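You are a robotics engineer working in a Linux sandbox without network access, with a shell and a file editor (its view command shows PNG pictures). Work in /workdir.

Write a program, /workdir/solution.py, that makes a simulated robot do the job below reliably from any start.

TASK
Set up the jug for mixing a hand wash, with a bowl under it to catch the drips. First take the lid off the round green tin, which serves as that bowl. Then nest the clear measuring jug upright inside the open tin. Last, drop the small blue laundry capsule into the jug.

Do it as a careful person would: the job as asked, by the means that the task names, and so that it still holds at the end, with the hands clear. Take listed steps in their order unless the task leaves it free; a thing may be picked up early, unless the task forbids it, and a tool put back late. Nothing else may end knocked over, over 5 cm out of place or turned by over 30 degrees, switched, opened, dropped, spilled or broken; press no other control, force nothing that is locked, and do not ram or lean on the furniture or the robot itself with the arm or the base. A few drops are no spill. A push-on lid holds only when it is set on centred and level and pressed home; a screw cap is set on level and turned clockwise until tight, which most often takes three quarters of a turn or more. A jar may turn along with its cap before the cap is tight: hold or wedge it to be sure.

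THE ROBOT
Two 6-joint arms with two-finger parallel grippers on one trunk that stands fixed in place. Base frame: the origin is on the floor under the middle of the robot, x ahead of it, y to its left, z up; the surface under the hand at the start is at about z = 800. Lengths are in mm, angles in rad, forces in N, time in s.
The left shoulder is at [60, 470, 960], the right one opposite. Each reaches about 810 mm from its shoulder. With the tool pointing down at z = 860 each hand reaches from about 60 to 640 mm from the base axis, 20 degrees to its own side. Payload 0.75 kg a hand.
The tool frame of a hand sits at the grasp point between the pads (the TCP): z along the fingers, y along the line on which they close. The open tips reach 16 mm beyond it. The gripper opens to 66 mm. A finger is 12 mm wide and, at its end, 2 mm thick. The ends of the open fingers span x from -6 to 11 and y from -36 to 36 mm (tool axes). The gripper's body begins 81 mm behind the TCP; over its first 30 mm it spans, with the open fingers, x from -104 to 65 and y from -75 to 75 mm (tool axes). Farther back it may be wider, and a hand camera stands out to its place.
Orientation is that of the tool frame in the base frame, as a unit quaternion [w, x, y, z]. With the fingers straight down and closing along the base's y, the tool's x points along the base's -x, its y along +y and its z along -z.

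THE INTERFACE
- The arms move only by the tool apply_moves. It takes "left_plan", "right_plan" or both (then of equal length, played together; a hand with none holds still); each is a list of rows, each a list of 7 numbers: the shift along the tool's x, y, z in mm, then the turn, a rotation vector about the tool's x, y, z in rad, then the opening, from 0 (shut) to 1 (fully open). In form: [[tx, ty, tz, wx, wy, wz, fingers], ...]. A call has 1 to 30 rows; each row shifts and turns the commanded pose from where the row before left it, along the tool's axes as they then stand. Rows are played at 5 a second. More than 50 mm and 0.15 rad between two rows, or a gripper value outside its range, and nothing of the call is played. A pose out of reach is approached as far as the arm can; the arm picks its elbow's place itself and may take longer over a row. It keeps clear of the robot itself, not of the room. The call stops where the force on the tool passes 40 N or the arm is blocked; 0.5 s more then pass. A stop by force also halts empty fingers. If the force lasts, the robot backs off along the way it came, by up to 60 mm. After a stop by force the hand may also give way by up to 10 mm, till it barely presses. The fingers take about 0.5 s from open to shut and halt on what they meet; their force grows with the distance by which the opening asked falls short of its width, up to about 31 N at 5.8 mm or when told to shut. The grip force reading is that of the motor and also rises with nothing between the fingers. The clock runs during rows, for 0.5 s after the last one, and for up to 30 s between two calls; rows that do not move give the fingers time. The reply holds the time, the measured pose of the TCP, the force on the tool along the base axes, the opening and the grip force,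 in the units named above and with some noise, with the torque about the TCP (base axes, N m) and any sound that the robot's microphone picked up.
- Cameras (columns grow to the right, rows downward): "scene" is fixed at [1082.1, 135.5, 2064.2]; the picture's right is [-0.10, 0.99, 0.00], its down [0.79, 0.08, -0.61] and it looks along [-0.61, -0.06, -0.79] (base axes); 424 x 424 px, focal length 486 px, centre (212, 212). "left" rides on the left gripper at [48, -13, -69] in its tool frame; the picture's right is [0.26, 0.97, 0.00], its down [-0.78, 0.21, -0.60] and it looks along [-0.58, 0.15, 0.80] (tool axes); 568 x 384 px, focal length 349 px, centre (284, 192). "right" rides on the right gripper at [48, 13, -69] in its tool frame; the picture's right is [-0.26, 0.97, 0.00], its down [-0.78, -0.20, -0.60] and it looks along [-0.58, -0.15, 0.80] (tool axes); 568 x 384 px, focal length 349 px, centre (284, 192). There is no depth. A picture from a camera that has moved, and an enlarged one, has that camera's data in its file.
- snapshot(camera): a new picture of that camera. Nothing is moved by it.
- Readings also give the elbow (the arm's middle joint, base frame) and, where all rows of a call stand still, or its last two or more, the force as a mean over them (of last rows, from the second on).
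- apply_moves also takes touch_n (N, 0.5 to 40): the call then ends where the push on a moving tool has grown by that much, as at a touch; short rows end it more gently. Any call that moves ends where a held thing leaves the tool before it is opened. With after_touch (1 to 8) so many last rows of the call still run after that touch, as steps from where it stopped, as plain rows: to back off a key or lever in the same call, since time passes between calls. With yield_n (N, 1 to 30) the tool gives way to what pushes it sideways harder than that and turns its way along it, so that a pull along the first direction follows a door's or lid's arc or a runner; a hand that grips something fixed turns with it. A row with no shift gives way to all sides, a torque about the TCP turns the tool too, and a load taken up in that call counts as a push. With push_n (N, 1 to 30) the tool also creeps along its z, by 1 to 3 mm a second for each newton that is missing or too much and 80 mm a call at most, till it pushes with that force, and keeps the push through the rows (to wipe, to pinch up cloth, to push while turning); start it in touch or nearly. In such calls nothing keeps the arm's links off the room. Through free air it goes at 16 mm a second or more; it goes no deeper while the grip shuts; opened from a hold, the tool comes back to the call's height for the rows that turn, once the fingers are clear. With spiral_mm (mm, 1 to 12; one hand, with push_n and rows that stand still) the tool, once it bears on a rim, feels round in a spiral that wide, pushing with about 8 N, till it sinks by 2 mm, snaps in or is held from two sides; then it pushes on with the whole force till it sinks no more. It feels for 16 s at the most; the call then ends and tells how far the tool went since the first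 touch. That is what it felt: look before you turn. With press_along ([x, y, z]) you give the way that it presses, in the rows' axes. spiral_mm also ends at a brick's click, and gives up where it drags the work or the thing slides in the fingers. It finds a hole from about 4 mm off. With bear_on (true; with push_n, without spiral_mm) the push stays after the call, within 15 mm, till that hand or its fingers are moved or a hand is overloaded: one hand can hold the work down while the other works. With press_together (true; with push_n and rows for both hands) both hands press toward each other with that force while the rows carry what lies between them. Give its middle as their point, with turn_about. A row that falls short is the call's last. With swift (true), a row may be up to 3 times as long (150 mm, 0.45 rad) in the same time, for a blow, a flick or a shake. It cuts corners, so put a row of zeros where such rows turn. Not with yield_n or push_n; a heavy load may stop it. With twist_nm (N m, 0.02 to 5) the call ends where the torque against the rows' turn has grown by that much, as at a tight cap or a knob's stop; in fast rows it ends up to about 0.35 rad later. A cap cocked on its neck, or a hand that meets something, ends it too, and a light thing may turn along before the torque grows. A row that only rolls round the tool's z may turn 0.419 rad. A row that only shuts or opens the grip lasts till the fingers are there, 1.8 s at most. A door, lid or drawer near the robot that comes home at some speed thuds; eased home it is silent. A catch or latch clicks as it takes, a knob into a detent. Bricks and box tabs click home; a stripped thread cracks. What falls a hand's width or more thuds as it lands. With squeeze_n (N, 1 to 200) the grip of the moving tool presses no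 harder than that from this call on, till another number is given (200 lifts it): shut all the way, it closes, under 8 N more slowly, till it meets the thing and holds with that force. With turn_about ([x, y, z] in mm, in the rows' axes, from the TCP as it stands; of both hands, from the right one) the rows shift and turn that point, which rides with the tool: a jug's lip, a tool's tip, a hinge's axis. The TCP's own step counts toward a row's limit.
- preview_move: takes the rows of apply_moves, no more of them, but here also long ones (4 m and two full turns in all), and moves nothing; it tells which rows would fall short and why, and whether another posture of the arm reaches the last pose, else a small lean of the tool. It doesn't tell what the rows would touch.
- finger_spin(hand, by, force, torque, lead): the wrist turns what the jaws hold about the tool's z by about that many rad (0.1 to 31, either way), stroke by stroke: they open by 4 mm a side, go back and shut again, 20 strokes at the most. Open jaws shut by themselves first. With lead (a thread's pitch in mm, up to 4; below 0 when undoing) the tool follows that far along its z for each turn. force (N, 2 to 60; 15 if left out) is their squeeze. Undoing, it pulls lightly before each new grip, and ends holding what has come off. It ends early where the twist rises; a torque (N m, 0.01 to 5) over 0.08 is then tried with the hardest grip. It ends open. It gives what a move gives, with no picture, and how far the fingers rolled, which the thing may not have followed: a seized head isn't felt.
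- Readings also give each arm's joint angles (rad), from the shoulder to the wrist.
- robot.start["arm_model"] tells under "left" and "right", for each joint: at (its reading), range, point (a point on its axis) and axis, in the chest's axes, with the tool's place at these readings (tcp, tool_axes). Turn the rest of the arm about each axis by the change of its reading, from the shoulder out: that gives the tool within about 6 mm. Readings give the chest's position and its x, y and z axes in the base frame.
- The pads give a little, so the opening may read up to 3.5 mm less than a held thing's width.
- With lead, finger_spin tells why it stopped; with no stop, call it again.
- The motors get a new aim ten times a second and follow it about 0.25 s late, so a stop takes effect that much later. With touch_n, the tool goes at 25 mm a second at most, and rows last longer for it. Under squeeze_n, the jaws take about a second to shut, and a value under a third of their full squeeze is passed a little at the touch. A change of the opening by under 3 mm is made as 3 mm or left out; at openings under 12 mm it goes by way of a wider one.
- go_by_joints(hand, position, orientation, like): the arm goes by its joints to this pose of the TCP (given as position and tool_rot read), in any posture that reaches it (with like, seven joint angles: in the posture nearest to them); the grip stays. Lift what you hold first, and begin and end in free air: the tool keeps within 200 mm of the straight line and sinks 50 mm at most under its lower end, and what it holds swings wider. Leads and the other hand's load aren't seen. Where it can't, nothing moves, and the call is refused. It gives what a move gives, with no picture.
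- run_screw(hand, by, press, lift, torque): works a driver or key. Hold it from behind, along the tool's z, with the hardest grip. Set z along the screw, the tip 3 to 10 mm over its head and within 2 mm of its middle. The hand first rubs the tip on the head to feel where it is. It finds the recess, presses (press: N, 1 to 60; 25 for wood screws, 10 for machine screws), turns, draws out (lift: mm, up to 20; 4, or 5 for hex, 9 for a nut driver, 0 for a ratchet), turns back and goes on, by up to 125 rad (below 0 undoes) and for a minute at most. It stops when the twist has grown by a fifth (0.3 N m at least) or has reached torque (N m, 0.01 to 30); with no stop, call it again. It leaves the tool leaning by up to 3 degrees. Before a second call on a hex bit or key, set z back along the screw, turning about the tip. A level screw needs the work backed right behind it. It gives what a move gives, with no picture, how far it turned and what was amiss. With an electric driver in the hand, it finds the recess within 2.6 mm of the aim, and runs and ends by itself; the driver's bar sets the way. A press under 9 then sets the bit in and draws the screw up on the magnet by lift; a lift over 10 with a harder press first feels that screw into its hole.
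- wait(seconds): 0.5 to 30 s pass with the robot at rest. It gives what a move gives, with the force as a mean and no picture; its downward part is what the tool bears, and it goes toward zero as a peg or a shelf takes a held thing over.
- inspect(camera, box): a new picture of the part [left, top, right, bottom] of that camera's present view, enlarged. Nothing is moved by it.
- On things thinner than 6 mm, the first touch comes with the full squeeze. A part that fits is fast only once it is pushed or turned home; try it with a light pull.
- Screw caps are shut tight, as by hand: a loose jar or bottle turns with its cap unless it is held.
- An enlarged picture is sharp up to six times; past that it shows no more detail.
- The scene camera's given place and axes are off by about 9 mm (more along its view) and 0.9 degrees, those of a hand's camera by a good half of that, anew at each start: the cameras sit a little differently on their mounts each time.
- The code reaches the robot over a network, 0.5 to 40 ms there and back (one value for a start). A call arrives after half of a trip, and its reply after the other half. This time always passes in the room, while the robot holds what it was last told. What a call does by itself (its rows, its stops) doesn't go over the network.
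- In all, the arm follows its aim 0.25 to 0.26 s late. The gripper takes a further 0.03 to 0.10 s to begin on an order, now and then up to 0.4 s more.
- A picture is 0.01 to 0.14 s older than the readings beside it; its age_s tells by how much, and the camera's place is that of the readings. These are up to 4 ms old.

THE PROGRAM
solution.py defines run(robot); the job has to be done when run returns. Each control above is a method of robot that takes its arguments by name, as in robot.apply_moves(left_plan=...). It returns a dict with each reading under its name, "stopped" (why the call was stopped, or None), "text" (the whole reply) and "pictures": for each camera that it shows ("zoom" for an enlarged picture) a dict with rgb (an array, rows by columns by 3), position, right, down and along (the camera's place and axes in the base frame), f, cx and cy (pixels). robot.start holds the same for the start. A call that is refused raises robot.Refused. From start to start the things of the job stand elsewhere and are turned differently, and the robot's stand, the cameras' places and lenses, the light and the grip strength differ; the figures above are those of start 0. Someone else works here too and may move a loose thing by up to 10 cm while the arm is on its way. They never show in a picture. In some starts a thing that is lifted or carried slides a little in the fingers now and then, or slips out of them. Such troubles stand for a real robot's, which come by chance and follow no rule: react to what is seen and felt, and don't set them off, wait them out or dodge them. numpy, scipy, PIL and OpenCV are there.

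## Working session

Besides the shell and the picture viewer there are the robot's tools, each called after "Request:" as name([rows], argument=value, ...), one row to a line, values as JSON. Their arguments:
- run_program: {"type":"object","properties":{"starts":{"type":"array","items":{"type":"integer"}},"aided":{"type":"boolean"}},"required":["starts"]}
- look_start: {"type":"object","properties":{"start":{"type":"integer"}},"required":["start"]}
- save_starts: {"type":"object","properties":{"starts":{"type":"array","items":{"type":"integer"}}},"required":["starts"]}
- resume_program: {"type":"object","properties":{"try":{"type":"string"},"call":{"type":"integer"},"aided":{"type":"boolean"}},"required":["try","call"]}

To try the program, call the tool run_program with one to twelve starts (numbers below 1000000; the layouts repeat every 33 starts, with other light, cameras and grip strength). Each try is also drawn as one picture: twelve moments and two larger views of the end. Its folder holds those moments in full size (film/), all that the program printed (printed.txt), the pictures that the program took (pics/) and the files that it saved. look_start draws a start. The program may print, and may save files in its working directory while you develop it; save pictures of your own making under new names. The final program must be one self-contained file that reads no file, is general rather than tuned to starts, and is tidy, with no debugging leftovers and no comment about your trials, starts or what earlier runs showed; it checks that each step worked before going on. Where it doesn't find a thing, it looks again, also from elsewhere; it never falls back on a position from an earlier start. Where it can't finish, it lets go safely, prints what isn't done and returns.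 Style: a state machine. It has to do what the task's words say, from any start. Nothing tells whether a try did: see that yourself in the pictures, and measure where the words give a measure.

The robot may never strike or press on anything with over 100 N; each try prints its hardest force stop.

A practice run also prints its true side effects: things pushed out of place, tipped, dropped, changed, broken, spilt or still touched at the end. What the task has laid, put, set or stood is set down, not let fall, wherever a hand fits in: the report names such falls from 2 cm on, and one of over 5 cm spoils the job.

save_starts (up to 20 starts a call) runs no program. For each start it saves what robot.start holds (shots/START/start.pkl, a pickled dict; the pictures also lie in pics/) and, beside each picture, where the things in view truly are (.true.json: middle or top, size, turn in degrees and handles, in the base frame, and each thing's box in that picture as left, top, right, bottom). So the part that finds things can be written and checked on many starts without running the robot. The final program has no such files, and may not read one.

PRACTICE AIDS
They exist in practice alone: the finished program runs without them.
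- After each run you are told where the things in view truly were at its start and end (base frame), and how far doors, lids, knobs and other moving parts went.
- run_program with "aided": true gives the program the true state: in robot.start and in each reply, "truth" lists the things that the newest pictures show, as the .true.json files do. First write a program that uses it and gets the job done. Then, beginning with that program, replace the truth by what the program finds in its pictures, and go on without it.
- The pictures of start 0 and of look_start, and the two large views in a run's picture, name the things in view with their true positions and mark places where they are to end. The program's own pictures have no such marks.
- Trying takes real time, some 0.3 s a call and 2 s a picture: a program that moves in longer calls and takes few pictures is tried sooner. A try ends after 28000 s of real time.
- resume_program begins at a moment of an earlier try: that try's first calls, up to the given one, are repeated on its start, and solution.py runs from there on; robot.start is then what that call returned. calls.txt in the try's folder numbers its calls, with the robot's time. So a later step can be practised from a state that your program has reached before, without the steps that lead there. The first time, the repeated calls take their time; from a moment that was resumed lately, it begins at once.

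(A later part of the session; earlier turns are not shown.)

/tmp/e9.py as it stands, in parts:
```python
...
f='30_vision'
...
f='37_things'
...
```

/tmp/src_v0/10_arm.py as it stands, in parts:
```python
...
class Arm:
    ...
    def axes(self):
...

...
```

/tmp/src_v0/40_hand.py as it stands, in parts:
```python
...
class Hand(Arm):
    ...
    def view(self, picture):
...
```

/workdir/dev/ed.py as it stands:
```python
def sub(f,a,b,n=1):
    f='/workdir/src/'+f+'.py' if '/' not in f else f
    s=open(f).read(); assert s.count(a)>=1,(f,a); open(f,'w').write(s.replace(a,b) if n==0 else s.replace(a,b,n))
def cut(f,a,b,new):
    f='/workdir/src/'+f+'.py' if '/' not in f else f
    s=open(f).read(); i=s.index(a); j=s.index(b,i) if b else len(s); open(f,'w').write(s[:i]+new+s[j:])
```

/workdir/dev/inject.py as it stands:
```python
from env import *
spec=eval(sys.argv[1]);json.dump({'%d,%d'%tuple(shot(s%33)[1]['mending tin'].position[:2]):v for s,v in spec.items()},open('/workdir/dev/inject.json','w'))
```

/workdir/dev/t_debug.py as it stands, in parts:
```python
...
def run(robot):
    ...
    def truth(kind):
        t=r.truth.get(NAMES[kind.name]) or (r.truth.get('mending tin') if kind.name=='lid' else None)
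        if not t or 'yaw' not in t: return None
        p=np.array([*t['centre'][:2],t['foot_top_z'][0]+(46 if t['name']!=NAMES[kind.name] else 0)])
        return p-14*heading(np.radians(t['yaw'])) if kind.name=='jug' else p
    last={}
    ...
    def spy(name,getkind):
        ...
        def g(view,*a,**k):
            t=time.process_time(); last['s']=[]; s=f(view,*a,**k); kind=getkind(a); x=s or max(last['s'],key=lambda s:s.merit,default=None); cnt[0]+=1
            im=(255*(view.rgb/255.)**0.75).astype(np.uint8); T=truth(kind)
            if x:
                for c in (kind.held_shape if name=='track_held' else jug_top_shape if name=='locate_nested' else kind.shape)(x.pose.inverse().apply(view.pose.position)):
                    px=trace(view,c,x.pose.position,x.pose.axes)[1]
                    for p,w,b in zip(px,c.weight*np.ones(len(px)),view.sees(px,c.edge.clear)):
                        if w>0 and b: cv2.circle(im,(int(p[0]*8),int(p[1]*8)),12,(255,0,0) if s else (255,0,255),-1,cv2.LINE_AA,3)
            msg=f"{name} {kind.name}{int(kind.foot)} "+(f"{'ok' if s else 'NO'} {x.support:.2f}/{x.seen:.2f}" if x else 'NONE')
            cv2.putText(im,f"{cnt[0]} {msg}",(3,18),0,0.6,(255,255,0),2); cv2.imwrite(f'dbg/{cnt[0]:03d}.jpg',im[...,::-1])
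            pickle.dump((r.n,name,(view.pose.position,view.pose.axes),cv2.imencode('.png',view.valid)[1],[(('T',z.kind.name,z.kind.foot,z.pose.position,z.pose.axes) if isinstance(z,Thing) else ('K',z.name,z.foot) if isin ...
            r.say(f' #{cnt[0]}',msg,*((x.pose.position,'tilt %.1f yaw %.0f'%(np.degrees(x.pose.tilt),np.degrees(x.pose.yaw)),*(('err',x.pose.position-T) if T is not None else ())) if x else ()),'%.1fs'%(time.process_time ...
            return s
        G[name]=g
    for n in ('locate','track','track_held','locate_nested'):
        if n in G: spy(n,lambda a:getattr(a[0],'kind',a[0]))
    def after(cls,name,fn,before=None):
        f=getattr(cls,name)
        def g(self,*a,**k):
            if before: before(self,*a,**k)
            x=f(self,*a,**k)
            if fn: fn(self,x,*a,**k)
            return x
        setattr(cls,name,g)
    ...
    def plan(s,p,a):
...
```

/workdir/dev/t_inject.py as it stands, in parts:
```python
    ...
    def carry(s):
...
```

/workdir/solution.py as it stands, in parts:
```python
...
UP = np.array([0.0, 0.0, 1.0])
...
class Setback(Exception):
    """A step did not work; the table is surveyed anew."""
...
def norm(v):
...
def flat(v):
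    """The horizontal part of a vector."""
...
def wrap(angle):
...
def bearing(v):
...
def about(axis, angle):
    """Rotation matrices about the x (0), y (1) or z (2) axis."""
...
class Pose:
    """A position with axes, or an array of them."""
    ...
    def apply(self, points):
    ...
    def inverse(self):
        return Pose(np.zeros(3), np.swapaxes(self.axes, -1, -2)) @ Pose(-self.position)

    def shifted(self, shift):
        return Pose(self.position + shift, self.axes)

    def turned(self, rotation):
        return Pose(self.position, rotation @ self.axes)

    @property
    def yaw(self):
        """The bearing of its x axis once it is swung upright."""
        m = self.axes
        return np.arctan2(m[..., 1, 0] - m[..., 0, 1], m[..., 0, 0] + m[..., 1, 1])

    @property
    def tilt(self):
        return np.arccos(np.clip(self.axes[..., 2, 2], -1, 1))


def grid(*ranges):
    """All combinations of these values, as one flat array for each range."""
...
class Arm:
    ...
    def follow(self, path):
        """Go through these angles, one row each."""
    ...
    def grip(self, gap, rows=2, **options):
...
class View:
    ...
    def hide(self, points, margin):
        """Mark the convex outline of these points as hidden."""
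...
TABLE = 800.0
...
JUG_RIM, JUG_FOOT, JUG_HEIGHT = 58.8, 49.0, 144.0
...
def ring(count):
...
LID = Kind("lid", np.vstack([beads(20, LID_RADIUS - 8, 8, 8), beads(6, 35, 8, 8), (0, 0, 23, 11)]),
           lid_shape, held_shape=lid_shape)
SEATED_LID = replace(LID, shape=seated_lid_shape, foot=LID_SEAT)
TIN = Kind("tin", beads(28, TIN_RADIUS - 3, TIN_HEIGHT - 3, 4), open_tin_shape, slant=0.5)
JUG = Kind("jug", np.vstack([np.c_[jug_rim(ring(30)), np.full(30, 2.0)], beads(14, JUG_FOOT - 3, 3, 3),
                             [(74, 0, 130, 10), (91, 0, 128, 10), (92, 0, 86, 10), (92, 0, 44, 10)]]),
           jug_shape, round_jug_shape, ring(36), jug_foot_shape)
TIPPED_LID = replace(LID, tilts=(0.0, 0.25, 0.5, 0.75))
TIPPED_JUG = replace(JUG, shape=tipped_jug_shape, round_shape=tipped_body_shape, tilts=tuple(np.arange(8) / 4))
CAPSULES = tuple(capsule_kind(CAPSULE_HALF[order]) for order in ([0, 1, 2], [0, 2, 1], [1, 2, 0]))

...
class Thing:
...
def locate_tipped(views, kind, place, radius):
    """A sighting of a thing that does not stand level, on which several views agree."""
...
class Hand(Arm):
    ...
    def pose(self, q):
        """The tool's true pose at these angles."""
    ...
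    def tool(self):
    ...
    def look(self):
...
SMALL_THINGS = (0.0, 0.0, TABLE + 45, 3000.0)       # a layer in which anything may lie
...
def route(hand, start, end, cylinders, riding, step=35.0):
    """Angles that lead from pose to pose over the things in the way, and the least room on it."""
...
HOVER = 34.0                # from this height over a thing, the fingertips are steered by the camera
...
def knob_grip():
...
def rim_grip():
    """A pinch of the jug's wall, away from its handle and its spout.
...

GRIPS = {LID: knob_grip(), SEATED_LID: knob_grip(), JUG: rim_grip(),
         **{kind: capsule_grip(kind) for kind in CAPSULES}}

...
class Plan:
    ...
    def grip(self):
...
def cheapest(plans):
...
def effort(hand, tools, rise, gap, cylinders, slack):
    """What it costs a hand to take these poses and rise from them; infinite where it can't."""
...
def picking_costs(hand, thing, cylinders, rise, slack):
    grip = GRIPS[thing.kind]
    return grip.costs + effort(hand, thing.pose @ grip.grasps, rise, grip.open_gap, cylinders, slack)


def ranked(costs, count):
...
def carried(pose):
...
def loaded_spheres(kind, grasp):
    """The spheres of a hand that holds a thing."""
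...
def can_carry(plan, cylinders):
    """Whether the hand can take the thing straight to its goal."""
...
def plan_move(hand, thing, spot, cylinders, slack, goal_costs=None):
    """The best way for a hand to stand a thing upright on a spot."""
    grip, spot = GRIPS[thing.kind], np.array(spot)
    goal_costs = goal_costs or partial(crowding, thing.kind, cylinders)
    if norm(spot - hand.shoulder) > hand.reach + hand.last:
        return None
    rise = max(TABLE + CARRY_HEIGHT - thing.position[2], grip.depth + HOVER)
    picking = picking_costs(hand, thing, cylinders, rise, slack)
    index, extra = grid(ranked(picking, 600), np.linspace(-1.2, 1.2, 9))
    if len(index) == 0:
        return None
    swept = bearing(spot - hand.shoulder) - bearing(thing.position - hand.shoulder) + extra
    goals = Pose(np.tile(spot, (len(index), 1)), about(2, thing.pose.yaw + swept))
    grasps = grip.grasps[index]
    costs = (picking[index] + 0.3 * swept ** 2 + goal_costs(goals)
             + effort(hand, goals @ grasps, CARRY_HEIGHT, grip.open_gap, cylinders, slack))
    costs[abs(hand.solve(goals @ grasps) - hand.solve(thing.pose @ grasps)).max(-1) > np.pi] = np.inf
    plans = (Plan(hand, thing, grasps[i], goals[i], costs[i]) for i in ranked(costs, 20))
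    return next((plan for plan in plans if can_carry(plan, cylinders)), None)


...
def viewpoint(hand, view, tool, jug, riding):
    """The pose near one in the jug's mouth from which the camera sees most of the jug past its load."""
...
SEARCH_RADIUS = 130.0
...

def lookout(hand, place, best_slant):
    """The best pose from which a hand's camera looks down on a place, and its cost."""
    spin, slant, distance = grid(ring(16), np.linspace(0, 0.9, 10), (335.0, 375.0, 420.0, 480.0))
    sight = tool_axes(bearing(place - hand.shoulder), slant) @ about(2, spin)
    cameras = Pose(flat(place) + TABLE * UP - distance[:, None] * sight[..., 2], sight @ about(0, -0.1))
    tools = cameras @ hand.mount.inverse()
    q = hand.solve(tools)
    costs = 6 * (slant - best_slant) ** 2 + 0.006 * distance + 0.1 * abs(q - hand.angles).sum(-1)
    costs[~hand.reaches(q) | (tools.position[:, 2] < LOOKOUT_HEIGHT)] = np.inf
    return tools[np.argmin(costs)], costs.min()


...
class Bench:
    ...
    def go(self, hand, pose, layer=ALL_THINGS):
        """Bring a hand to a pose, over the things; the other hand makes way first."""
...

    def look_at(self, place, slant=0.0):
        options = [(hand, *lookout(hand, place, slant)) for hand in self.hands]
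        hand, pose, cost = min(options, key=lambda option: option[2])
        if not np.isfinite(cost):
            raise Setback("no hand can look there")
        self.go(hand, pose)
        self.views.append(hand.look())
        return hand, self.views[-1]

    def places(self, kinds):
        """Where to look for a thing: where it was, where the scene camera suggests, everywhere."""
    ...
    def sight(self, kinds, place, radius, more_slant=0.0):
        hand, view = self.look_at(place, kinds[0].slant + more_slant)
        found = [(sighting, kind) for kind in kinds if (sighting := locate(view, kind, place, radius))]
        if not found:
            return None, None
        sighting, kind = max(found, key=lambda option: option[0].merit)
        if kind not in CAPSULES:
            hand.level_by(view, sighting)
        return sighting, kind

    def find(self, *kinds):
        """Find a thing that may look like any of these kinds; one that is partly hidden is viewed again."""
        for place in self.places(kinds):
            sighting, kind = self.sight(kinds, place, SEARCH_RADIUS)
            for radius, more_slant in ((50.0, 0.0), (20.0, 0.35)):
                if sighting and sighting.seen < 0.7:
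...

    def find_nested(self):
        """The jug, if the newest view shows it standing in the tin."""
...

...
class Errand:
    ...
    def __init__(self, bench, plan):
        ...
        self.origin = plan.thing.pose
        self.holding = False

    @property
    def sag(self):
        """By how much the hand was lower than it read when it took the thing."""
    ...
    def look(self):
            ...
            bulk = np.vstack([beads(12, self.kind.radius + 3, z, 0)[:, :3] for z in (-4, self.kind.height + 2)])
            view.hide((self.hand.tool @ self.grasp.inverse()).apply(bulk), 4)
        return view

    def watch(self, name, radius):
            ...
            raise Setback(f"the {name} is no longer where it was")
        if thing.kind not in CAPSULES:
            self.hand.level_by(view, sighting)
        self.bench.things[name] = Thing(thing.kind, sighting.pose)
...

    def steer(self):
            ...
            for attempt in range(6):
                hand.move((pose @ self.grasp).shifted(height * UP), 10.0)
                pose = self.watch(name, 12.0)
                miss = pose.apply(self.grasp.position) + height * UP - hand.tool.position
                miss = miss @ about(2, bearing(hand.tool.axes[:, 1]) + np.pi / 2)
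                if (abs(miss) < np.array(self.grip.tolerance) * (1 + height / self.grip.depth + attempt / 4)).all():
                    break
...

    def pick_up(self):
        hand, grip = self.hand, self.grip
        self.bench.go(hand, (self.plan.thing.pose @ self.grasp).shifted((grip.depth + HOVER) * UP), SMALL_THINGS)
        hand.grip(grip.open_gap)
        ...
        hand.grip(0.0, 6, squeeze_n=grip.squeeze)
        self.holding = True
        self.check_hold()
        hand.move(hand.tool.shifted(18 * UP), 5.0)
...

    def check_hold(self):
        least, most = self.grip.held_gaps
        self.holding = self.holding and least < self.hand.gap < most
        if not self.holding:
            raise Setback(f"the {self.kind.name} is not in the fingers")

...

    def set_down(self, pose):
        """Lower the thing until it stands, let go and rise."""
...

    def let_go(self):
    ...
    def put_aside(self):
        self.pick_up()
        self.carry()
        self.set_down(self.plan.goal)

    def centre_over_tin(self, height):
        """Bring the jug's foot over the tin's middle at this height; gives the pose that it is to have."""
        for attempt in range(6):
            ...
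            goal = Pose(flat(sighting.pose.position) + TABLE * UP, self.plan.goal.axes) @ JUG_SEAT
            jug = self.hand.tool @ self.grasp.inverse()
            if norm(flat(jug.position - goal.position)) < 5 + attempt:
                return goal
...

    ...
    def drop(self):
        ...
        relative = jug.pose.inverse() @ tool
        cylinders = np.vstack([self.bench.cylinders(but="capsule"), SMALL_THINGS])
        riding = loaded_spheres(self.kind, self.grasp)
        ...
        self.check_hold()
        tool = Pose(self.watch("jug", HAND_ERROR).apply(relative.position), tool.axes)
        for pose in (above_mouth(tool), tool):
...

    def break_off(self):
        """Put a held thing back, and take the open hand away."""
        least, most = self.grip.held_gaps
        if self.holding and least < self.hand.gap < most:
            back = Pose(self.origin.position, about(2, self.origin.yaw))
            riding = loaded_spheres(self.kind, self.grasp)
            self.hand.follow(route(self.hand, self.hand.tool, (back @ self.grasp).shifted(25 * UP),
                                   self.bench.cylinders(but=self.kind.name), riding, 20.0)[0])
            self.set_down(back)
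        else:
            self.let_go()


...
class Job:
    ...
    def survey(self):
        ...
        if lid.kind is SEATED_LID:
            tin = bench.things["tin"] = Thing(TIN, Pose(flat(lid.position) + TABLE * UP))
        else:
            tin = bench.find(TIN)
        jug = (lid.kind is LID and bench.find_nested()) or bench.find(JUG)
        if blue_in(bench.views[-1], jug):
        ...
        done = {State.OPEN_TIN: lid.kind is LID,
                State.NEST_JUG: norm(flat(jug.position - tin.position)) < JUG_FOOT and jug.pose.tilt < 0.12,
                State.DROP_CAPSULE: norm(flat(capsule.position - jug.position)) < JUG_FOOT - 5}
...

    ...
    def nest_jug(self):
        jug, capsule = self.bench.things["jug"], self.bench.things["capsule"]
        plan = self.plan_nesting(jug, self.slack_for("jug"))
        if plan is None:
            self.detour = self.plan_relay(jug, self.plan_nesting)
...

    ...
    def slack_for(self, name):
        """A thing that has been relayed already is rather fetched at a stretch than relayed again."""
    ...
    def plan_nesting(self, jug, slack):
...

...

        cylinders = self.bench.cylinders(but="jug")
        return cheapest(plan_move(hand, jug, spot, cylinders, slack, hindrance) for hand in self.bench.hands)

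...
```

View /workdir/v/a.png

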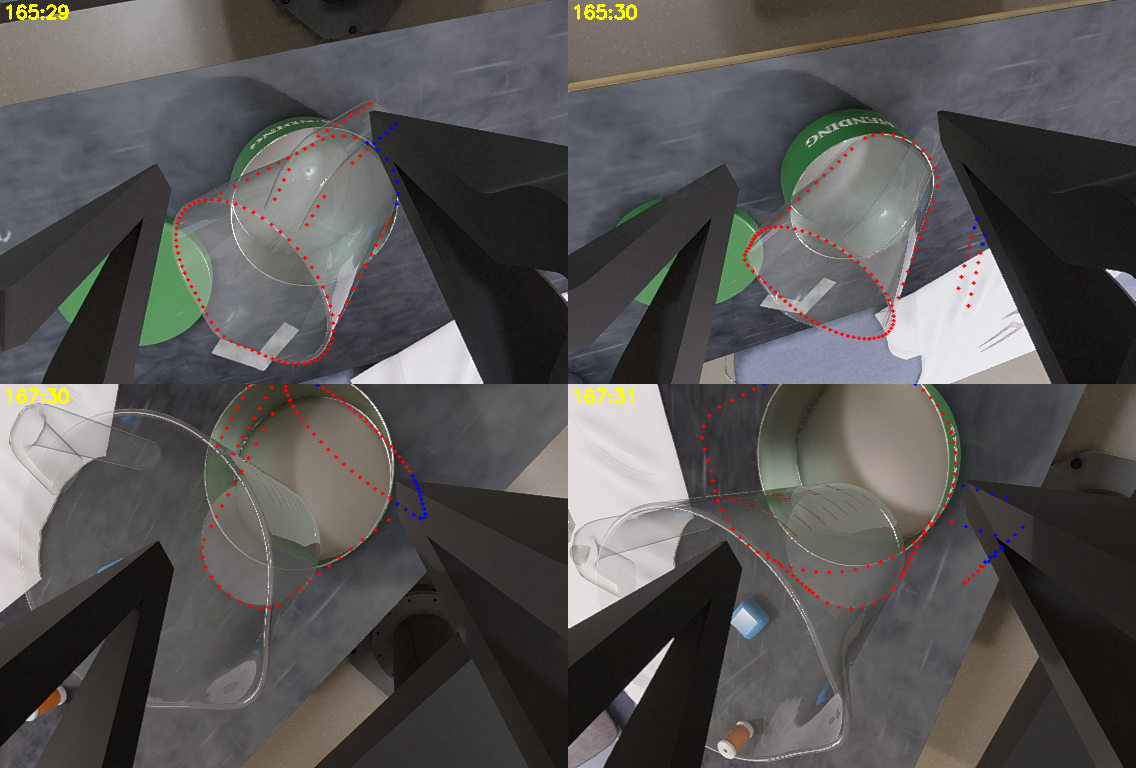

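```bash
cd /workdir && cp -r src bak/src_v2 && cat > /tmp/x.py <<'E'
from ed import *
# things
sub('37_things','''    @property
    def height(self):''','''    @property
    def is_level(self):
        """Whether it stands level for sure, and is large enough to show a camera's tilt."""
        return not self.tilts and self not in CAPSULES

    @property
    def height(self):''')
sub('37_things','''CAPSULES = tuple(''','''TIPPED = {LID: TIPPED_LID, JUG: TIPPED_JUG}
CAPSULES = tuple(''')
# plans
sub('50_plans','''GRIPS = {LID: knob_grip(), SEATED_LID: knob_grip(), JUG: rim_grip(),
''','''GRIPS = {**dict.fromkeys((LID, SEATED_LID, TIPPED_LID), knob_grip()),
         **dict.fromkeys((JUG, TIPPED_JUG), rim_grip()),
''')
sub('50_plans','''    grip = GRIPS[thing.kind]
    return grip.costs + effort(hand, thing.pose @ grip.grasps, rise, grip.open_gap, cylinders, slack)''',
'''    grip = GRIPS[thing.kind]
    tools = thing.pose @ grip.grasps
    lowness = 12 * np.maximum(np.pi - tools.tilt - 0.95, 0)
    return grip.costs + lowness + effort(hand, tools, rise, grip.open_gap, cylinders, slack)''')
sub('50_plans','''    index, extra = grid(ranked(picking, 600), np.linspace(-1.2, 1.2, 9))''',
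'''    index, extra = grid(ranked(picking, 600), wrap(ring(20)) if thing.kind.tilts else np.linspace(-1.2, 1.2, 9))''')
sub('50_plans','if can_carry(plan, cylinders)), None)','if thing.kind.tilts or can_carry(plan, cylinders)), None)')
# bench
sub('60_bench','def lookout(hand, place, best_slant):','def lookout(hand, place, best_slant):')
sub('60_bench','Pose(flat(place) + TABLE * UP - distance','Pose(place - distance')
sub('60_bench','''    def look_at(self, place, slant=0.0):
        options = [(hand, *lookout(hand, place, slant)) for hand in self.hands]''','''    def look_at(self, place, slant=0.0, height=0.0):
        options = [(hand, *lookout(hand, flat(place) + (TABLE + height) * UP, slant)) for hand in self.hands]''')
sub('60_bench','        if kind not in CAPSULES:\n','        if kind.is_level:\n')
cut('60_bench','    def find(self, *kinds):','    def find_nested','''    def find_standing(self, kinds, place):
        """A thing that stands near a place; one that is partly hidden is viewed again."""
        sighting, kind = self.sight(kinds, place, SEARCH_RADIUS)
        for radius, more_slant in ((50.0, 0.0), (20.0, 0.35)):
            if sighting and sighting.seen < 0.7:
                sighting, kind = self.sight(kinds, sighting.pose.position, radius, more_slant)
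        return sighting and Thing(kind, Pose(flat(sighting.pose.position) + (TABLE + kind.foot) * UP, sighting.pose.axes))

    def find_tipped(self, kind, place):
        views = [self.look_at(place, slant, 0.7 * kind.height)[1] for slant in (0.0, 0.5)]
        sighting = locate_tipped(views, kind, place, SEARCH_RADIUS)
        return sighting and Thing(kind, sighting.pose)

    def find(self, *kinds):
        """Find a thing that may look like any of these kinds, or has been upset since it was last seen."""
        name = kinds[0].name
        tipped = name in self.things and TIPPED.get(kinds[-1])
        for place in self.places(kinds):
            if thing := self.find_standing(kinds, place) or (tipped and self.find_tipped(tipped, place)):
                self.things[name] = thing
                return thing
        raise Setback(f"the {name} is nowhere to be seen")

''')
# errand
sub('70_errand','''        self.holding = False

    @property
    def sag''','''        self.up = self.origin.axes[:, 2] if self.kind.tilts else UP
        self.gripping = False

    @property
    def holding(self):
        least, most = self.grip.held_gaps
        return self.gripping and least < self.hand.gap < most

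    @property
    def load(self):
        """The pose of the thing in the fingers."""
        return self.hand.tool @ self.grasp.inverse()

    @property
    def sag''')
sub('70_errand','view.hide((self.hand.tool @ self.grasp.inverse()).apply(bulk), 4)','view.hide(self.load.apply(bulk), 4)')
sub('70_errand','        if thing.kind not in CAPSULES:\n','        if thing.kind.is_level:\n')
sub('70_errand','''shifted(height * UP), 10.0)''','''shifted(height * self.up), 10.0)''')
sub('70_errand','''+ height * UP - hand.tool.position
                miss = miss @ about(2, bearing(hand.tool.axes[:, 1]) + np.pi / 2)
''','''+ height * self.up - hand.tool.position
                across = hand.tool.axes[:, 1]
                miss = miss @ np.c_[np.cross(across, self.up), across, self.up]
''')
sub('70_errand','''        self.bench.go(hand, (self.plan.thing.pose @ self.grasp).shifted((grip.depth + HOVER) * UP), SMALL_THINGS)''',
'''        self.bench.go(hand, (self.origin @ self.grasp).shifted((grip.depth + HOVER) * self.up), SMALL_THINGS)''')
sub('70_errand','        self.holding = True\n','        self.gripping = True\n')
sub('70_errand','''        least, most = self.grip.held_gaps
        self.holding = self.holding and least < self.hand.gap < most
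''','')
sub('70_errand','        self.holding = False\n','        self.gripping = False\n')
sub('70_errand','''    def set_down(self, pose):''','''    def hoist(self, tool, step):
        """Take the loaded tool to a pose, over the other things."""
        cylinders = np.vstack([self.bench.cylinders(but=self.kind.name), SMALL_THINGS])
        riding = loaded_spheres(self.kind, self.grasp)
        self.hand.follow(route(self.hand, self.hand.tool, tool, cylinders, riding, step)[0])
        self.check_hold()

    def set_down(self, pose):''')
sub('70_errand','''        self.pick_up()
        self.carry()
        self.set_down(self.plan.goal)''','''        self.pick_up()
        if self.kind.tilts:
            self.hoist(carried(self.plan.goal) @ self.grasp, 20.0)
        else:
            self.carry()
        self.set_down(self.plan.goal)''')
sub('70_errand','''            jug = self.hand.tool @ self.grasp.inverse()
            if norm(flat(jug.position - goal.position))''','''            if norm(flat(self.load.position - goal.position))''')
cut('70_errand','        cylinders = np.vstack([self.bench.cylinders(but="capsule")','        tool = Pose(self.watch','''        self.hoist(viewpoint(hand, self.look(), tool, jug, loaded_spheres(self.kind, self.grasp)), 25.0)
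''')
cut('70_errand','    def break_off',None,'''    def break_off(self):
        """Stand a held thing on a safe spot, and take the open hand away."""
        if self.holding:
            spot = self.plan.goal if self.kind.tilts else Pose(self.origin.position, about(2, self.origin.yaw))
            self.hoist((spot @ self.grasp).shifted(25 * UP), 20.0)
            self.set_down(spot)
        else:
            if self.gripping:
                self.bench.things[self.kind.name] = Thing(self.kind, self.load)
            self.let_go()
''')
# job
sub('80_job','''            tin = bench.things["tin"] = Thing(TIN, Pose(flat(lid.position) + TABLE * UP))
        else:
            tin = bench.find(TIN)
''','''            bench.things["tin"] = Thing(TIN, Pose(flat(lid.position) + TABLE * UP))
        tin = bench.find(TIN) if lid.kind is LID or "tin" not in bench.things else bench.things["tin"]
''')
sub('80_job','norm(flat(jug.position - tin.position)) < JUG_FOOT and','norm(jug.position - tin.position) < JUG_FOOT and')
sub('80_job','''        plan = self.plan_nesting(jug, self.slack_for("jug"))
        if plan is None:''','''        plan = None if jug.kind is TIPPED_JUG else self.plan_nesting(jug, self.slack_for("jug"))
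        if plan is None:''')
sub('80_job','''        cylinders = self.bench.cylinders(but="jug")
        return cheapest(plan_move(hand, jug, spot''','''        jug, cylinders = Thing(JUG, jug.pose), self.bench.cylinders(but="jug")
        return cheapest(plan_move(hand, jug, spot''')
# debug spies
sub('/workdir/dev/t_debug.py',"s=f(view,*a,**k); kind=getkind(a);","s=f(view,*a,**k); view=view[-1] if isinstance(view,list) else view; kind=getkind(a);")
sub('/workdir/dev/t_debug.py',"'locate_nested'):\n","'locate_nested','locate_tipped'):\n")
sub('/workdir/dev/t_debug.py',"('T',z.kind.name,z.kind.foot,","('T',z.kind.name,z.kind.foot+bool(z.kind.tilts),")
sub('/workdir/dev/t_debug.py',"('K',z.name,z.foot)","('K',z.name,z.foot+bool(z.tilts))")
sub('/workdir/dev/t_debug.py',"        if not t or 'yaw' not in t: return None\n","        if not t or 'yaw' not in t: return None\n        if kind.tilts: return np.array(t['centre'])\n")
sub('/workdir/dev/t_debug.py',"('err',x.pose.position-T)","('err',(x.pose.apply((14,0,72) if kind.name=='jug' else (0,0,17)) if kind.tilts else x.pose.position)-T)")
sub('/workdir/dev/t_debug.py',"{int(kind.foot)} ","{int(kind.foot)+bool(kind.tilts)} ")
sub('/workdir/dev/replay.py',"KN={","KN={('lid',1):TIPPED_LID,('jug',1):TIPPED_JUG,")
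E
cd dev && python3 - < /tmp/x.py && python3 inject.py "{165:['jug',35,0],167:['jug',50,0],173:['jug',65,0],178:['jug',80,0],182:['jug',95,0],184:['jug',110,0],194:['jug',60,0],197:['jug',100,0],189:['lid',35,0],193:['lid',100,0]}" && cd .. && cat src/*.py dev/t_debug.py dev/t_inject.py > solution.py && python3 -c "exec(open('solution.py').read())" && cat dev/t_job.py
```

```text
"""plan-level simulation of the whole job: python3 t_job.py seeds [layouts]"""
from env import *
import env
def sim(s,seed):
    rng=np.random.default_rng(seed*100+s);st,P=shot(s);r=env._R();r.start=st;job=Job(r);b=job.bench
    for h in b.hands: h.offsets=rng.normal(0,1,3)*(.035,.02,.05)*(seed>0)
    T=P['mending tin'].position;J=P['measuring jug'];C=P['laundry capsule']
    b.things=dict(lid=Thing(SEATED_LID,Pose(T+46*UP)),tin=Thing(TIN,Pose(T)),jug=Thing(JUG,J),capsule=Thing(CAPSULES[0],C))
    b.front=min(T[0]-TIN_RADIUS,J.position[0]-JUG_FOOT);spool=T+(100,400,0)
    dx=P['chevron reflector'].position[0]-504 if 'chevron reflector' in P else 50
    cl=(CELLS[...,0]>570+dx)|(norm(flat(CELLS-spool))<30)|(abs(CELLS[...,1])>540)
    if 'chevron reflector' in P: cl|=norm(flat(CELLS-P['chevron reflector'].position))<45
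    b.floor_plan=lambda:(~cl,cl)
    log=[];moved=[seed==0]
    def carry(plan,act):
        n=plan.thing.kind.name
        if not moved[0] and n!='lid' and rng.random()<.5:
            for _ in range(50):
                t=Thing(plan.thing.kind,plan.thing.pose.shifted(rng.uniform(50,100)*heading(rng.uniform(0,7))))
                if 270+dx-30<t.position[0]<550+dx and np.isfinite(crowding(t.kind,b.cylinders(but=n),t.pose[None]))[0] and all(norm(flat(t.position-o.position))>80 for k,o in b.things.items() if k!=n):
                    b.things[n]=t;moved[0]=True;log.append('(%s->%d,%d)'%(n[:3],*t.position[:2]));return State.SURVEY
        log.append('%s:%s%s%.1f'%(act.__name__[:4],n[:3],plan.hand.side[0].upper(),plan.cost)+('@%d,%d'%tuple(plan.goal.position[:2]) if act is Errand.put_aside else ''))
        b.things[n]=Thing(LID if n=='lid' else plan.thing.kind,plan.goal.shifted(rng.normal(0,5,3)*(1,1,0)))
        if n=='lid' or act is not Errand.put_aside: job.undone.pop(0)
        return State.SURVEY
    job.carry_out=carry;state=State.SURVEY;t=time.time()
    try:
        for _ in range(30):
            if not job.undone: break
            state=job.undone[0] if state is State.SURVEY else getattr(job,state.name.lower())()
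    except Setback as e: log.append('FAIL '+str(e))
    return not job.undone,log,time.time()-t
if __name__=='__main__':
  n=0;bad=0
  for seed in eval(sys.argv[1]):
    for s in (eval(sys.argv[2]) if len(sys.argv)>2 else range(33)):
        ok,log,t=sim(s,seed);n+=1;bad+=not ok
        if not ok or len(log)>(3 if seed==0 else 5): print(seed,s,*log,'%.0fs'%t,flush=True)
  print(bad,'of',n,'failed')
```

Request:
run_program(starts=[165,167,173,178,182,184,194,197,189,193], aided=true)

```text
start 165: the program ran to its end; ended at 350 s after 191 calls; force stops 0; side effects: none; picture: runs/022_start165/film.png
truly, at the start (base frame, mm): mending tin middle [370.0, -344.0, 830.0], turned -90.0 degrees; measuring jug middle [317.0, -125.0, 872.0], turned 135.0 degrees; laundry capsule middle [485.0, -98.0, 809.0], turned 50.0 degrees; lid middle [370.0, -344.0, 863.0], turned -90.0 degrees; chevron reflector middle [554.0, -430.0, 800.0], its own corners [[527.0, -392.0, 800.0], [527.0, -468.0, 800.0], [590.0, -430.0, 800.0], [590.0, -430.0, 800.0]], 100% lying open; reflector strip middle [570.0, 460.0, 800.0], its own corners [[563.0, 531.0, 800.0], [553.0, 391.0, 800.0], [578.0, 389.0, 800.0], [588.0, 529.0, 800.0]], 100% lying open
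truly, at the end (base frame, mm): mending tin middle [371.0, -345.0, 830.0], turned -89.0 degrees; measuring jug middle [361.0, -329.0, 876.0], turned 130.0 degrees; laundry capsule middle [357.0, -329.0, 817.0], turned -138.0 degrees; lid middle [422.0, -528.0, 817.0], turned -87.0 degrees; pressing cloth middle [463.0, 699.0, 801.0], its own corners [[296.0, 816.0, 801.0], [300.0, 592.0, 801.0], [620.0, 591.0, 801.0], [616.0, 815.0, 801.0]], 100% lying open
truly, parts that move: dial turns from 0 (shut) to 355 (open) degrees: 0 at the start, 0 to 0 on the way, 0 at the end
NEST_JUG: injected drop

start 167: the program ran to its end; ended at 444 s after 231 calls; force stops 0; side effects: none; picture: runs/022_start167/film.png
truly, at the start (base frame, mm): mending tin middle [370.0, -174.0, 830.0], turned -90.0 degrees; measuring jug middle [307.0, 17.0, 872.0], turned 6.0 degrees; laundry capsule middle [474.0, 30.0, 809.0], turned 61.0 degrees; lid middle [370.0, -174.0, 863.0], turned -90.0 degrees; thread spool middle [470.0, 226.0, 821.0], turned -90.0 degrees
truly, at the end (base frame, mm): mending tin middle [370.0, -175.0, 830.0], turned -90.0 degrees; measuring jug middle [389.0, -173.0, 876.0], turned -1.0 degrees; laundry capsule middle [393.0, -195.0, 829.0], turned -41.0 degrees; lid middle [420.0, -362.0, 817.0], turned -83.0 degrees; lint roller middle [310.0, -750.0, 826.0], turned -78.0 degrees; ruler middle [410.0, -750.0, 801.0], turned -94.0 degrees
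NEST_JUG: the jug is no longer where it was
NEST_JUG: injected drop
DROP_CAPSULE: the right arm stopped: stopped in row 6 (right hand): the held thing left the tool; the commanded pose is now the measured one

start 173: the program ran to its end; ended at 1212 s after 508 calls; force stops 1, the hardest at 40 N; side effects: lint roller on the floor; lint roller was pushed out of place; mending tin was pushed out of place; lint roller was dropped, not set down; picture: runs/022_start173/film.png
truly, at the start (base frame, mm): mending tin middle [370.0, -299.0, 830.0], turned -90.0 degrees; measuring jug middle [352.0, -126.0, 872.0], turned -1.0 degrees; laundry capsule middle [499.0, -115.0, 809.0], turned -87.0 degrees; lid middle [370.0, -299.0, 863.0], turned -90.0 degrees; chevron reflector middle [554.0, -430.0, 800.0], its own corners [[527.0, -392.0, 800.0], [527.0, -468.0, 800.0], [590.0, -430.0, 800.0], [590.0, -430.0, 800.0]], 100% lying open; reflector strip middle [570.0, 460.0, 800.0], its own corners [[563.0, 531.0, 800.0], [553.0, 391.0, 800.0], [578.0, 389.0, 800.0], [588.0, 529.0, 800.0]], 100% lying open
truly, at the end (base frame, mm): mending tin middle [350.0, -388.0, 830.0], turned -106.0 degrees; measuring jug middle [290.0, -87.0, 872.0], turned -97.0 degrees; laundry capsule middle [499.0, -115.0, 809.0], turned -87.0 degrees; lid middle [419.0, -520.0, 817.0], turned -77.0 degrees; chevron reflector middle [554.0, -430.0, 800.0], its own corners [[527.0, -392.0, 800.0], [527.0, -468.0, 800.0], [590.0, -430.0, 800.0], [590.0, -430.0, 800.0]], 100% lying open; dial middle [570.0, -740.0, 848.0], turned to 0.0 degrees (shut 0.0, open 355.0); pencil middle [470.0, -780.0, 804.0], turned -81.0 degrees; ruler middle [410.0, -800.0, 801.0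], turned -94.0 degrees; kitchen timer middle [570.0, -740.0, 817.0], turned -102.0 degrees; pressing cloth middle [463.0, 699.0, 801.0], its own corners [[296.0, 816.0, 801.0], [300.0, 592.0, 801.0], [620.0, 591.0, 801.0], [616.0, 815.0, 801.0]], 100% lying open
truly, parts that move: dial turns from 0 (shut) to 355 (open) degrees: 0 at the start, 0 to 0 on the way, 0 at the end
NEST_JUG: injected drop
SURVEY: the right arm stopped: stopped in row 15 (right hand): the force on the tool passed its limit at 40 N (the readings are from after the stop); the commanded pose is now the measured one
DROP_CAPSULE: the hand does not settle over the capsule
NEST_JUG: the jug is out of reach
NEST_JUG: the jug is no longer where it was
NEST_JUG: the hand does not settle over the jug
NEST_JUG: the hand does not settle over the jug
NEST_JUG: the jug is no longer where it was
NEST_JUG: the tin is not under the jug
NEST_JUG: the jug is no longer where it was
Not done: nest the jug in the tin.
Not done: drop the capsule into the jug.

start 178: the program ran to its end; ended at 660 s after 275 calls; force stops 0; side effects: none; picture: runs/022_start178/film.png
truly, at the start (base frame, mm): mending tin middle [370.0, -276.0, 830.0], turned -90.0 degrees; measuring jug middle [326.0, 0.0, 872.0], turned 8.0 degrees; laundry capsule middle [525.0, -136.0, 809.0], turned -3.0 degrees; lid middle [370.0, -276.0, 863.0], turned -90.0 degrees; chevron reflector middle [554.0, -330.0, 800.0], its own corners [[527.0, -292.0, 800.0], [527.0, -368.0, 800.0], [590.0, -330.0, 800.0], [590.0, -330.0, 800.0]], 100% lying open
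truly, at the end (base frame, mm): mending tin middle [370.0, -278.0, 830.0], turned -90.0 degrees; measuring jug middle [372.0, -297.0, 876.0], turned -97.0 degrees; laundry capsule middle [387.0, -281.0, 829.0], turned 64.0 degrees; lid middle [454.0, -443.0, 817.0], turned -84.0 degrees; lint roller middle [310.0, -700.0, 826.0], turned -78.0 degrees; ruler middle [410.0, -700.0, 801.0], turned -94.0 degrees; pencil middle [470.0, -680.0, 804.0], turned -81.0 degrees; dial middle [570.0, -640.0, 848.0], turned to 0.0 degrees (shut 0.0, open 355.0)
truly, parts that move: dial turns from 0 (shut) to 355 (open) degrees: 0 at the start, 0 to 0 on the way, 0 at the end
NEST_JUG: injected drop
RELAY: the jug is no longer where it was
RELAY: the jug is no longer where it was

start 182: the program ran to its end; ended at 987 s after 444 calls; force stops 1, the hardest at 46 N; side effects: none; picture: runs/022_start182/film.png
truly, at the start (base frame, mm): mending tin middle [370.0, -325.0, 830.0], turned -90.0 degrees; measuring jug middle [322.0, 6.0, 872.0], turned 120.0 degrees; laundry capsule middle [538.0, -150.0, 809.0], turned 76.0 degrees; lid middle [370.0, -325.0, 863.0], turned -90.0 degrees; chevron reflector middle [554.0, -430.0, 800.0], its own corners [[527.0, -392.0, 800.0], [527.0, -468.0, 800.0], [590.0, -430.0, 800.0], [590.0, -430.0, 800.0]], 100% lying open; reflector strip middle [570.0, 460.0, 800.0], its own corners [[563.0, 531.0, 800.0], [553.0, 391.0, 800.0], [578.0, 389.0, 800.0], [588.0, 529.0, 800.0]], 100% lying open
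truly, at the end (base frame, mm): mending tin middle [370.0, -325.0, 830.0], turned -90.0 degrees; measuring jug middle [351.0, -319.0, 876.0], turned 167.0 degrees; laundry capsule middle [373.0, -308.0, 817.0], turned -18.0 degrees; lid middle [409.0, -512.0, 817.0], turned -88.0 degrees; pressing cloth middle [463.0, 699.0, 801.0], its own corners [[296.0, 816.0, 801.0], [300.0, 592.0, 801.0], [620.0, 591.0, 801.0], [616.0, 815.0, 801.0]], 100% lying open; chevron reflector middle [554.0, -430.0, 800.0], its own corners [[527.0, -392.0, 800.0], [527.0, -468.0, 800.0], [590.0, -430.0, 800.0], [590.0, -430.0, 800.0]], 100% lying open
truly, parts that move: dial turns from 0 (shut) to 355 (open) degrees: 0 at the start, 0 to 0 on the way, 0 at the end
NEST_JUG: injected drop
RELAY: the hand does not settle over the jug
RELAY: the hand does not settle over the jug
RELAY: the jug is no longer where it was
SURVEY: the left arm stopped: stopped in row 19 (left hand): the force on the tool passed its limit at 46 N (the readings are from after the stop); the commanded pose is now the measured one
RELAY: the jug is no longer where it was
DROP_CAPSULE: the capsule is not in the fingers

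start 184: the program ran to its end; ended at 386 s after 194 calls; force stops 0; side effects: none; picture: runs/022_start184/film.png
truly, at the start (base frame, mm): mending tin middle [370.0, -265.0, 830.0], turned -90.0 degrees; measuring jug middle [330.0, 58.0, 872.0], turned -147.0 degrees; laundry capsule middle [519.0, -98.0, 809.0], turned -97.0 degrees; lid middle [370.0, -265.0, 863.0], turned -90.0 degrees; thread spool middle [470.0, 135.0, 821.0], turned -90.0 degrees; chevron reflector middle [554.0, -380.0, 800.0], its own corners [[527.0, -342.0, 800.0], [527.0, -418.0, 800.0], [590.0, -380.0, 800.0], [590.0, -380.0, 800.0]], 100% lying open
truly, at the end (base frame, mm): mending tin middle [370.0, -266.0, 830.0], turned -90.0 degrees; measuring jug middle [388.0, -270.0, 876.0], turned -21.0 degrees; laundry capsule middle [377.0, -272.0, 826.0], turned -112.0 degrees; lid middle [385.0, -455.0, 817.0], turned -88.0 degrees; lint roller middle [310.0, -750.0, 826.0], turned -78.0 degrees; ruler middle [410.0, -750.0, 801.0], turned -94.0 degrees
truly, parts that move: dial turns from 0 (shut) to 355 (open) degrees: 0 at the start, 0 to 0 on the way, 0 at the end
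NEST_JUG: injected drop

start 194: the program ran to its end; ended at 365 s after 201 calls; force stops 0; side effects: none; picture: runs/022_start194/film.png
truly, at the start (base frame, mm): mending tin middle [370.0, -210.0, 830.0], turned -90.0 degrees; measuring jug middle [309.0, 68.0, 872.0], turned -177.0 degrees; laundry capsule middle [516.0, -226.0, 809.0], turned 14.0 degrees; lid middle [370.0, -210.0, 863.0], turned -90.0 degrees; chevron reflector middle [554.0, -330.0, 800.0], its own corners [[527.0, -292.0, 800.0], [527.0, -368.0, 800.0], [590.0, -330.0, 800.0], [590.0, -330.0, 800.0]], 100% lying open
truly, at the end (base frame, mm): mending tin middle [370.0, -211.0, 830.0], turned -90.0 degrees; measuring jug middle [354.0, -205.0, 876.0], turned 173.0 degrees; laundry capsule middle [370.0, -190.0, 826.0], turned 146.0 degrees; lid middle [396.0, -409.0, 817.0], turned -86.0 degrees; lint roller middle [310.0, -700.0, 826.0], turned -78.0 degrees; ruler middle [410.0, -700.0, 801.0], turned -94.0 degrees; pencil middle [470.0, -680.0, 804.0], turned -81.0 degrees; dial middle [570.0, -640.0, 848.0], turned to 0.0 degrees (shut 0.0, open 355.0)
truly, parts that move: dial turns from 0 (shut) to 355 (open) degrees: 0 at the start, 0 to 0 on the way, 0 at the end
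NEST_JUG: injected drop

start 197: the program ran to its end; ended at 956 s after 398 calls; force stops 0; side effects: measuring jug tipped; measuring jug is still touched; picture: runs/022_start197/film.png
truly, at the start (base frame, mm): mending tin middle [320.0, -303.0, 830.0], turned -90.0 degrees; measuring jug middle [283.0, -59.0, 872.0], turned -96.0 degrees; laundry capsule middle [485.0, -107.0, 809.0], turned 30.0 degrees; lid middle [320.0, -303.0, 863.0], turned -90.0 degrees; chevron reflector middle [504.0, -430.0, 800.0], its own corners [[477.0, -392.0, 800.0], [477.0, -468.0, 800.0], [540.0, -430.0, 800.0], [540.0, -430.0, 800.0]], 100% lying open; reflector strip middle [520.0, 460.0, 800.0], its own corners [[513.0, 531.0, 800.0], [503.0, 391.0, 800.0], [528.0, 389.0, 800.0], [538.0, 529.0, 800.0]], 100% lying open; pressing cloth middle [413.0, 699.0, 801.0], its own corners [[246.0, 816.0, 801.0], [250.0, 592.0, 801.0], [570.0, 591.0, 801.0], [566.0, 815.0, 801.0]], 100% lying open
truly, at the end (base frame, mm): mending tin middle [320.0, -303.0, 830.0], turned -90.0 degrees; measuring jug middle [219.0, -46.0, 853.0], turned -176.0 degrees; laundry capsule middle [485.0, -107.0, 809.0], turned 30.0 degrees; lint roller middle [260.0, -800.0, 826.0], turned -78.0 degrees; ruler middle [360.0, -800.0, 801.0], turned -94.0 degrees; lid middle [352.0, -503.0, 817.0], turned -93.0 degrees; pencil middle [420.0, -780.0, 804.0], turned -81.0 degrees; dial middle [520.0, -740.0, 848.0], turned to 0.0 degrees (shut 0.0, open 355.0); kitchen timer middle [520.0, -740.0, 817.0], turned -102.0 degrees; linen spray bottle middle [510.0, -900.0, 912.0], turned 110.0 degrees; pressing cloth middle [413.0, 699.0, 801.0], its own corners [[246.0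, 816.0, 801.0], [250.0, 592.0, 801.0], [570.0, 591.0, 801.0], [566.0, 815.0, 801.0]], 100% lying open; reflector strip middle [520.0, 460.0, 800.0], its own corners [[513.0, 531.0, 800.0], [503.0, 391.0, 800.0], [528.0, 389.0, 800.0], [538.0, 529.0, 800.0]], 100% lying open
truly, parts that move: dial turns from 0 (shut) to 355 (open) degrees: 0 at the start, 0 to 0 on the way, 0 at the end
NEST_JUG: injected drop
RELAY: the jug is no longer where it was
OPEN_TIN: the hand does not settle over the lid
SURVEY: the tin is nowhere to be seen
SURVEY: the tin is nowhere to be seen
SURVEY: the tin is nowhere to be seen
SURVEY: the tin is nowhere to be seen
Not done: take the lid off the tin.
Not done: nest the jug in the tin.
Not done: drop the capsule into the jug.

start 189: the program ran to its end; ended at 261 s after 150 calls; force stops 0; side effects: none; picture: runs/022_start189/film.png
truly, at the start (base frame, mm): mending tin middle [420.0, -248.0, 830.0], turned -90.0 degrees; measuring jug middle [376.0, 47.0, 872.0], turned 128.0 degrees; laundry capsule middle [569.0, -213.0, 809.0], turned -73.0 degrees; lid middle [420.0, -248.0, 863.0], turned -90.0 degrees
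truly, at the end (base frame, mm): mending tin middle [420.0, -248.0, 830.0], turned -90.0 degrees; measuring jug middle [414.0, -233.0, 876.0], turned 116.0 degrees; laundry capsule middle [433.0, -236.0, 829.0], turned 149.0 degrees; lid middle [451.0, -445.0, 817.0], turned -84.0 degrees
OPEN_TIN: injected drop

start 193: the program ran to its end; ended at 298 s after 156 calls; force stops 0; side effects: none; picture: runs/022_start193/film.png
truly, at the start (base frame, mm): mending tin middle [370.0, -84.0, 830.0], turned -90.0 degrees; measuring jug middle [364.0, 247.0, 872.0], turned 78.0 degrees; laundry capsule middle [495.0, 103.0, 809.0], turned 77.0 degrees; lid middle [370.0, -84.0, 863.0], turned -90.0 degrees; thread spool middle [470.0, 316.0, 821.0], turned -90.0 degrees
truly, at the end (base frame, mm): mending tin middle [370.0, -86.0, 830.0], turned -90.0 degrees; measuring jug middle [363.0, -72.0, 876.0], turned 125.0 degrees; laundry capsule middle [383.0, -71.0, 826.0], turned 43.0 degrees; thread spool middle [470.0, 316.0, 821.0], turned -90.0 degrees; pressing cloth middle [463.0, 699.0, 801.0], its own corners [[296.0, 816.0, 801.0], [300.0, 592.0, 801.0], [620.0, 591.0, 801.0], [616.0, 815.0, 801.0]], 100% lying open
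OPEN_TIN: injected drop
```

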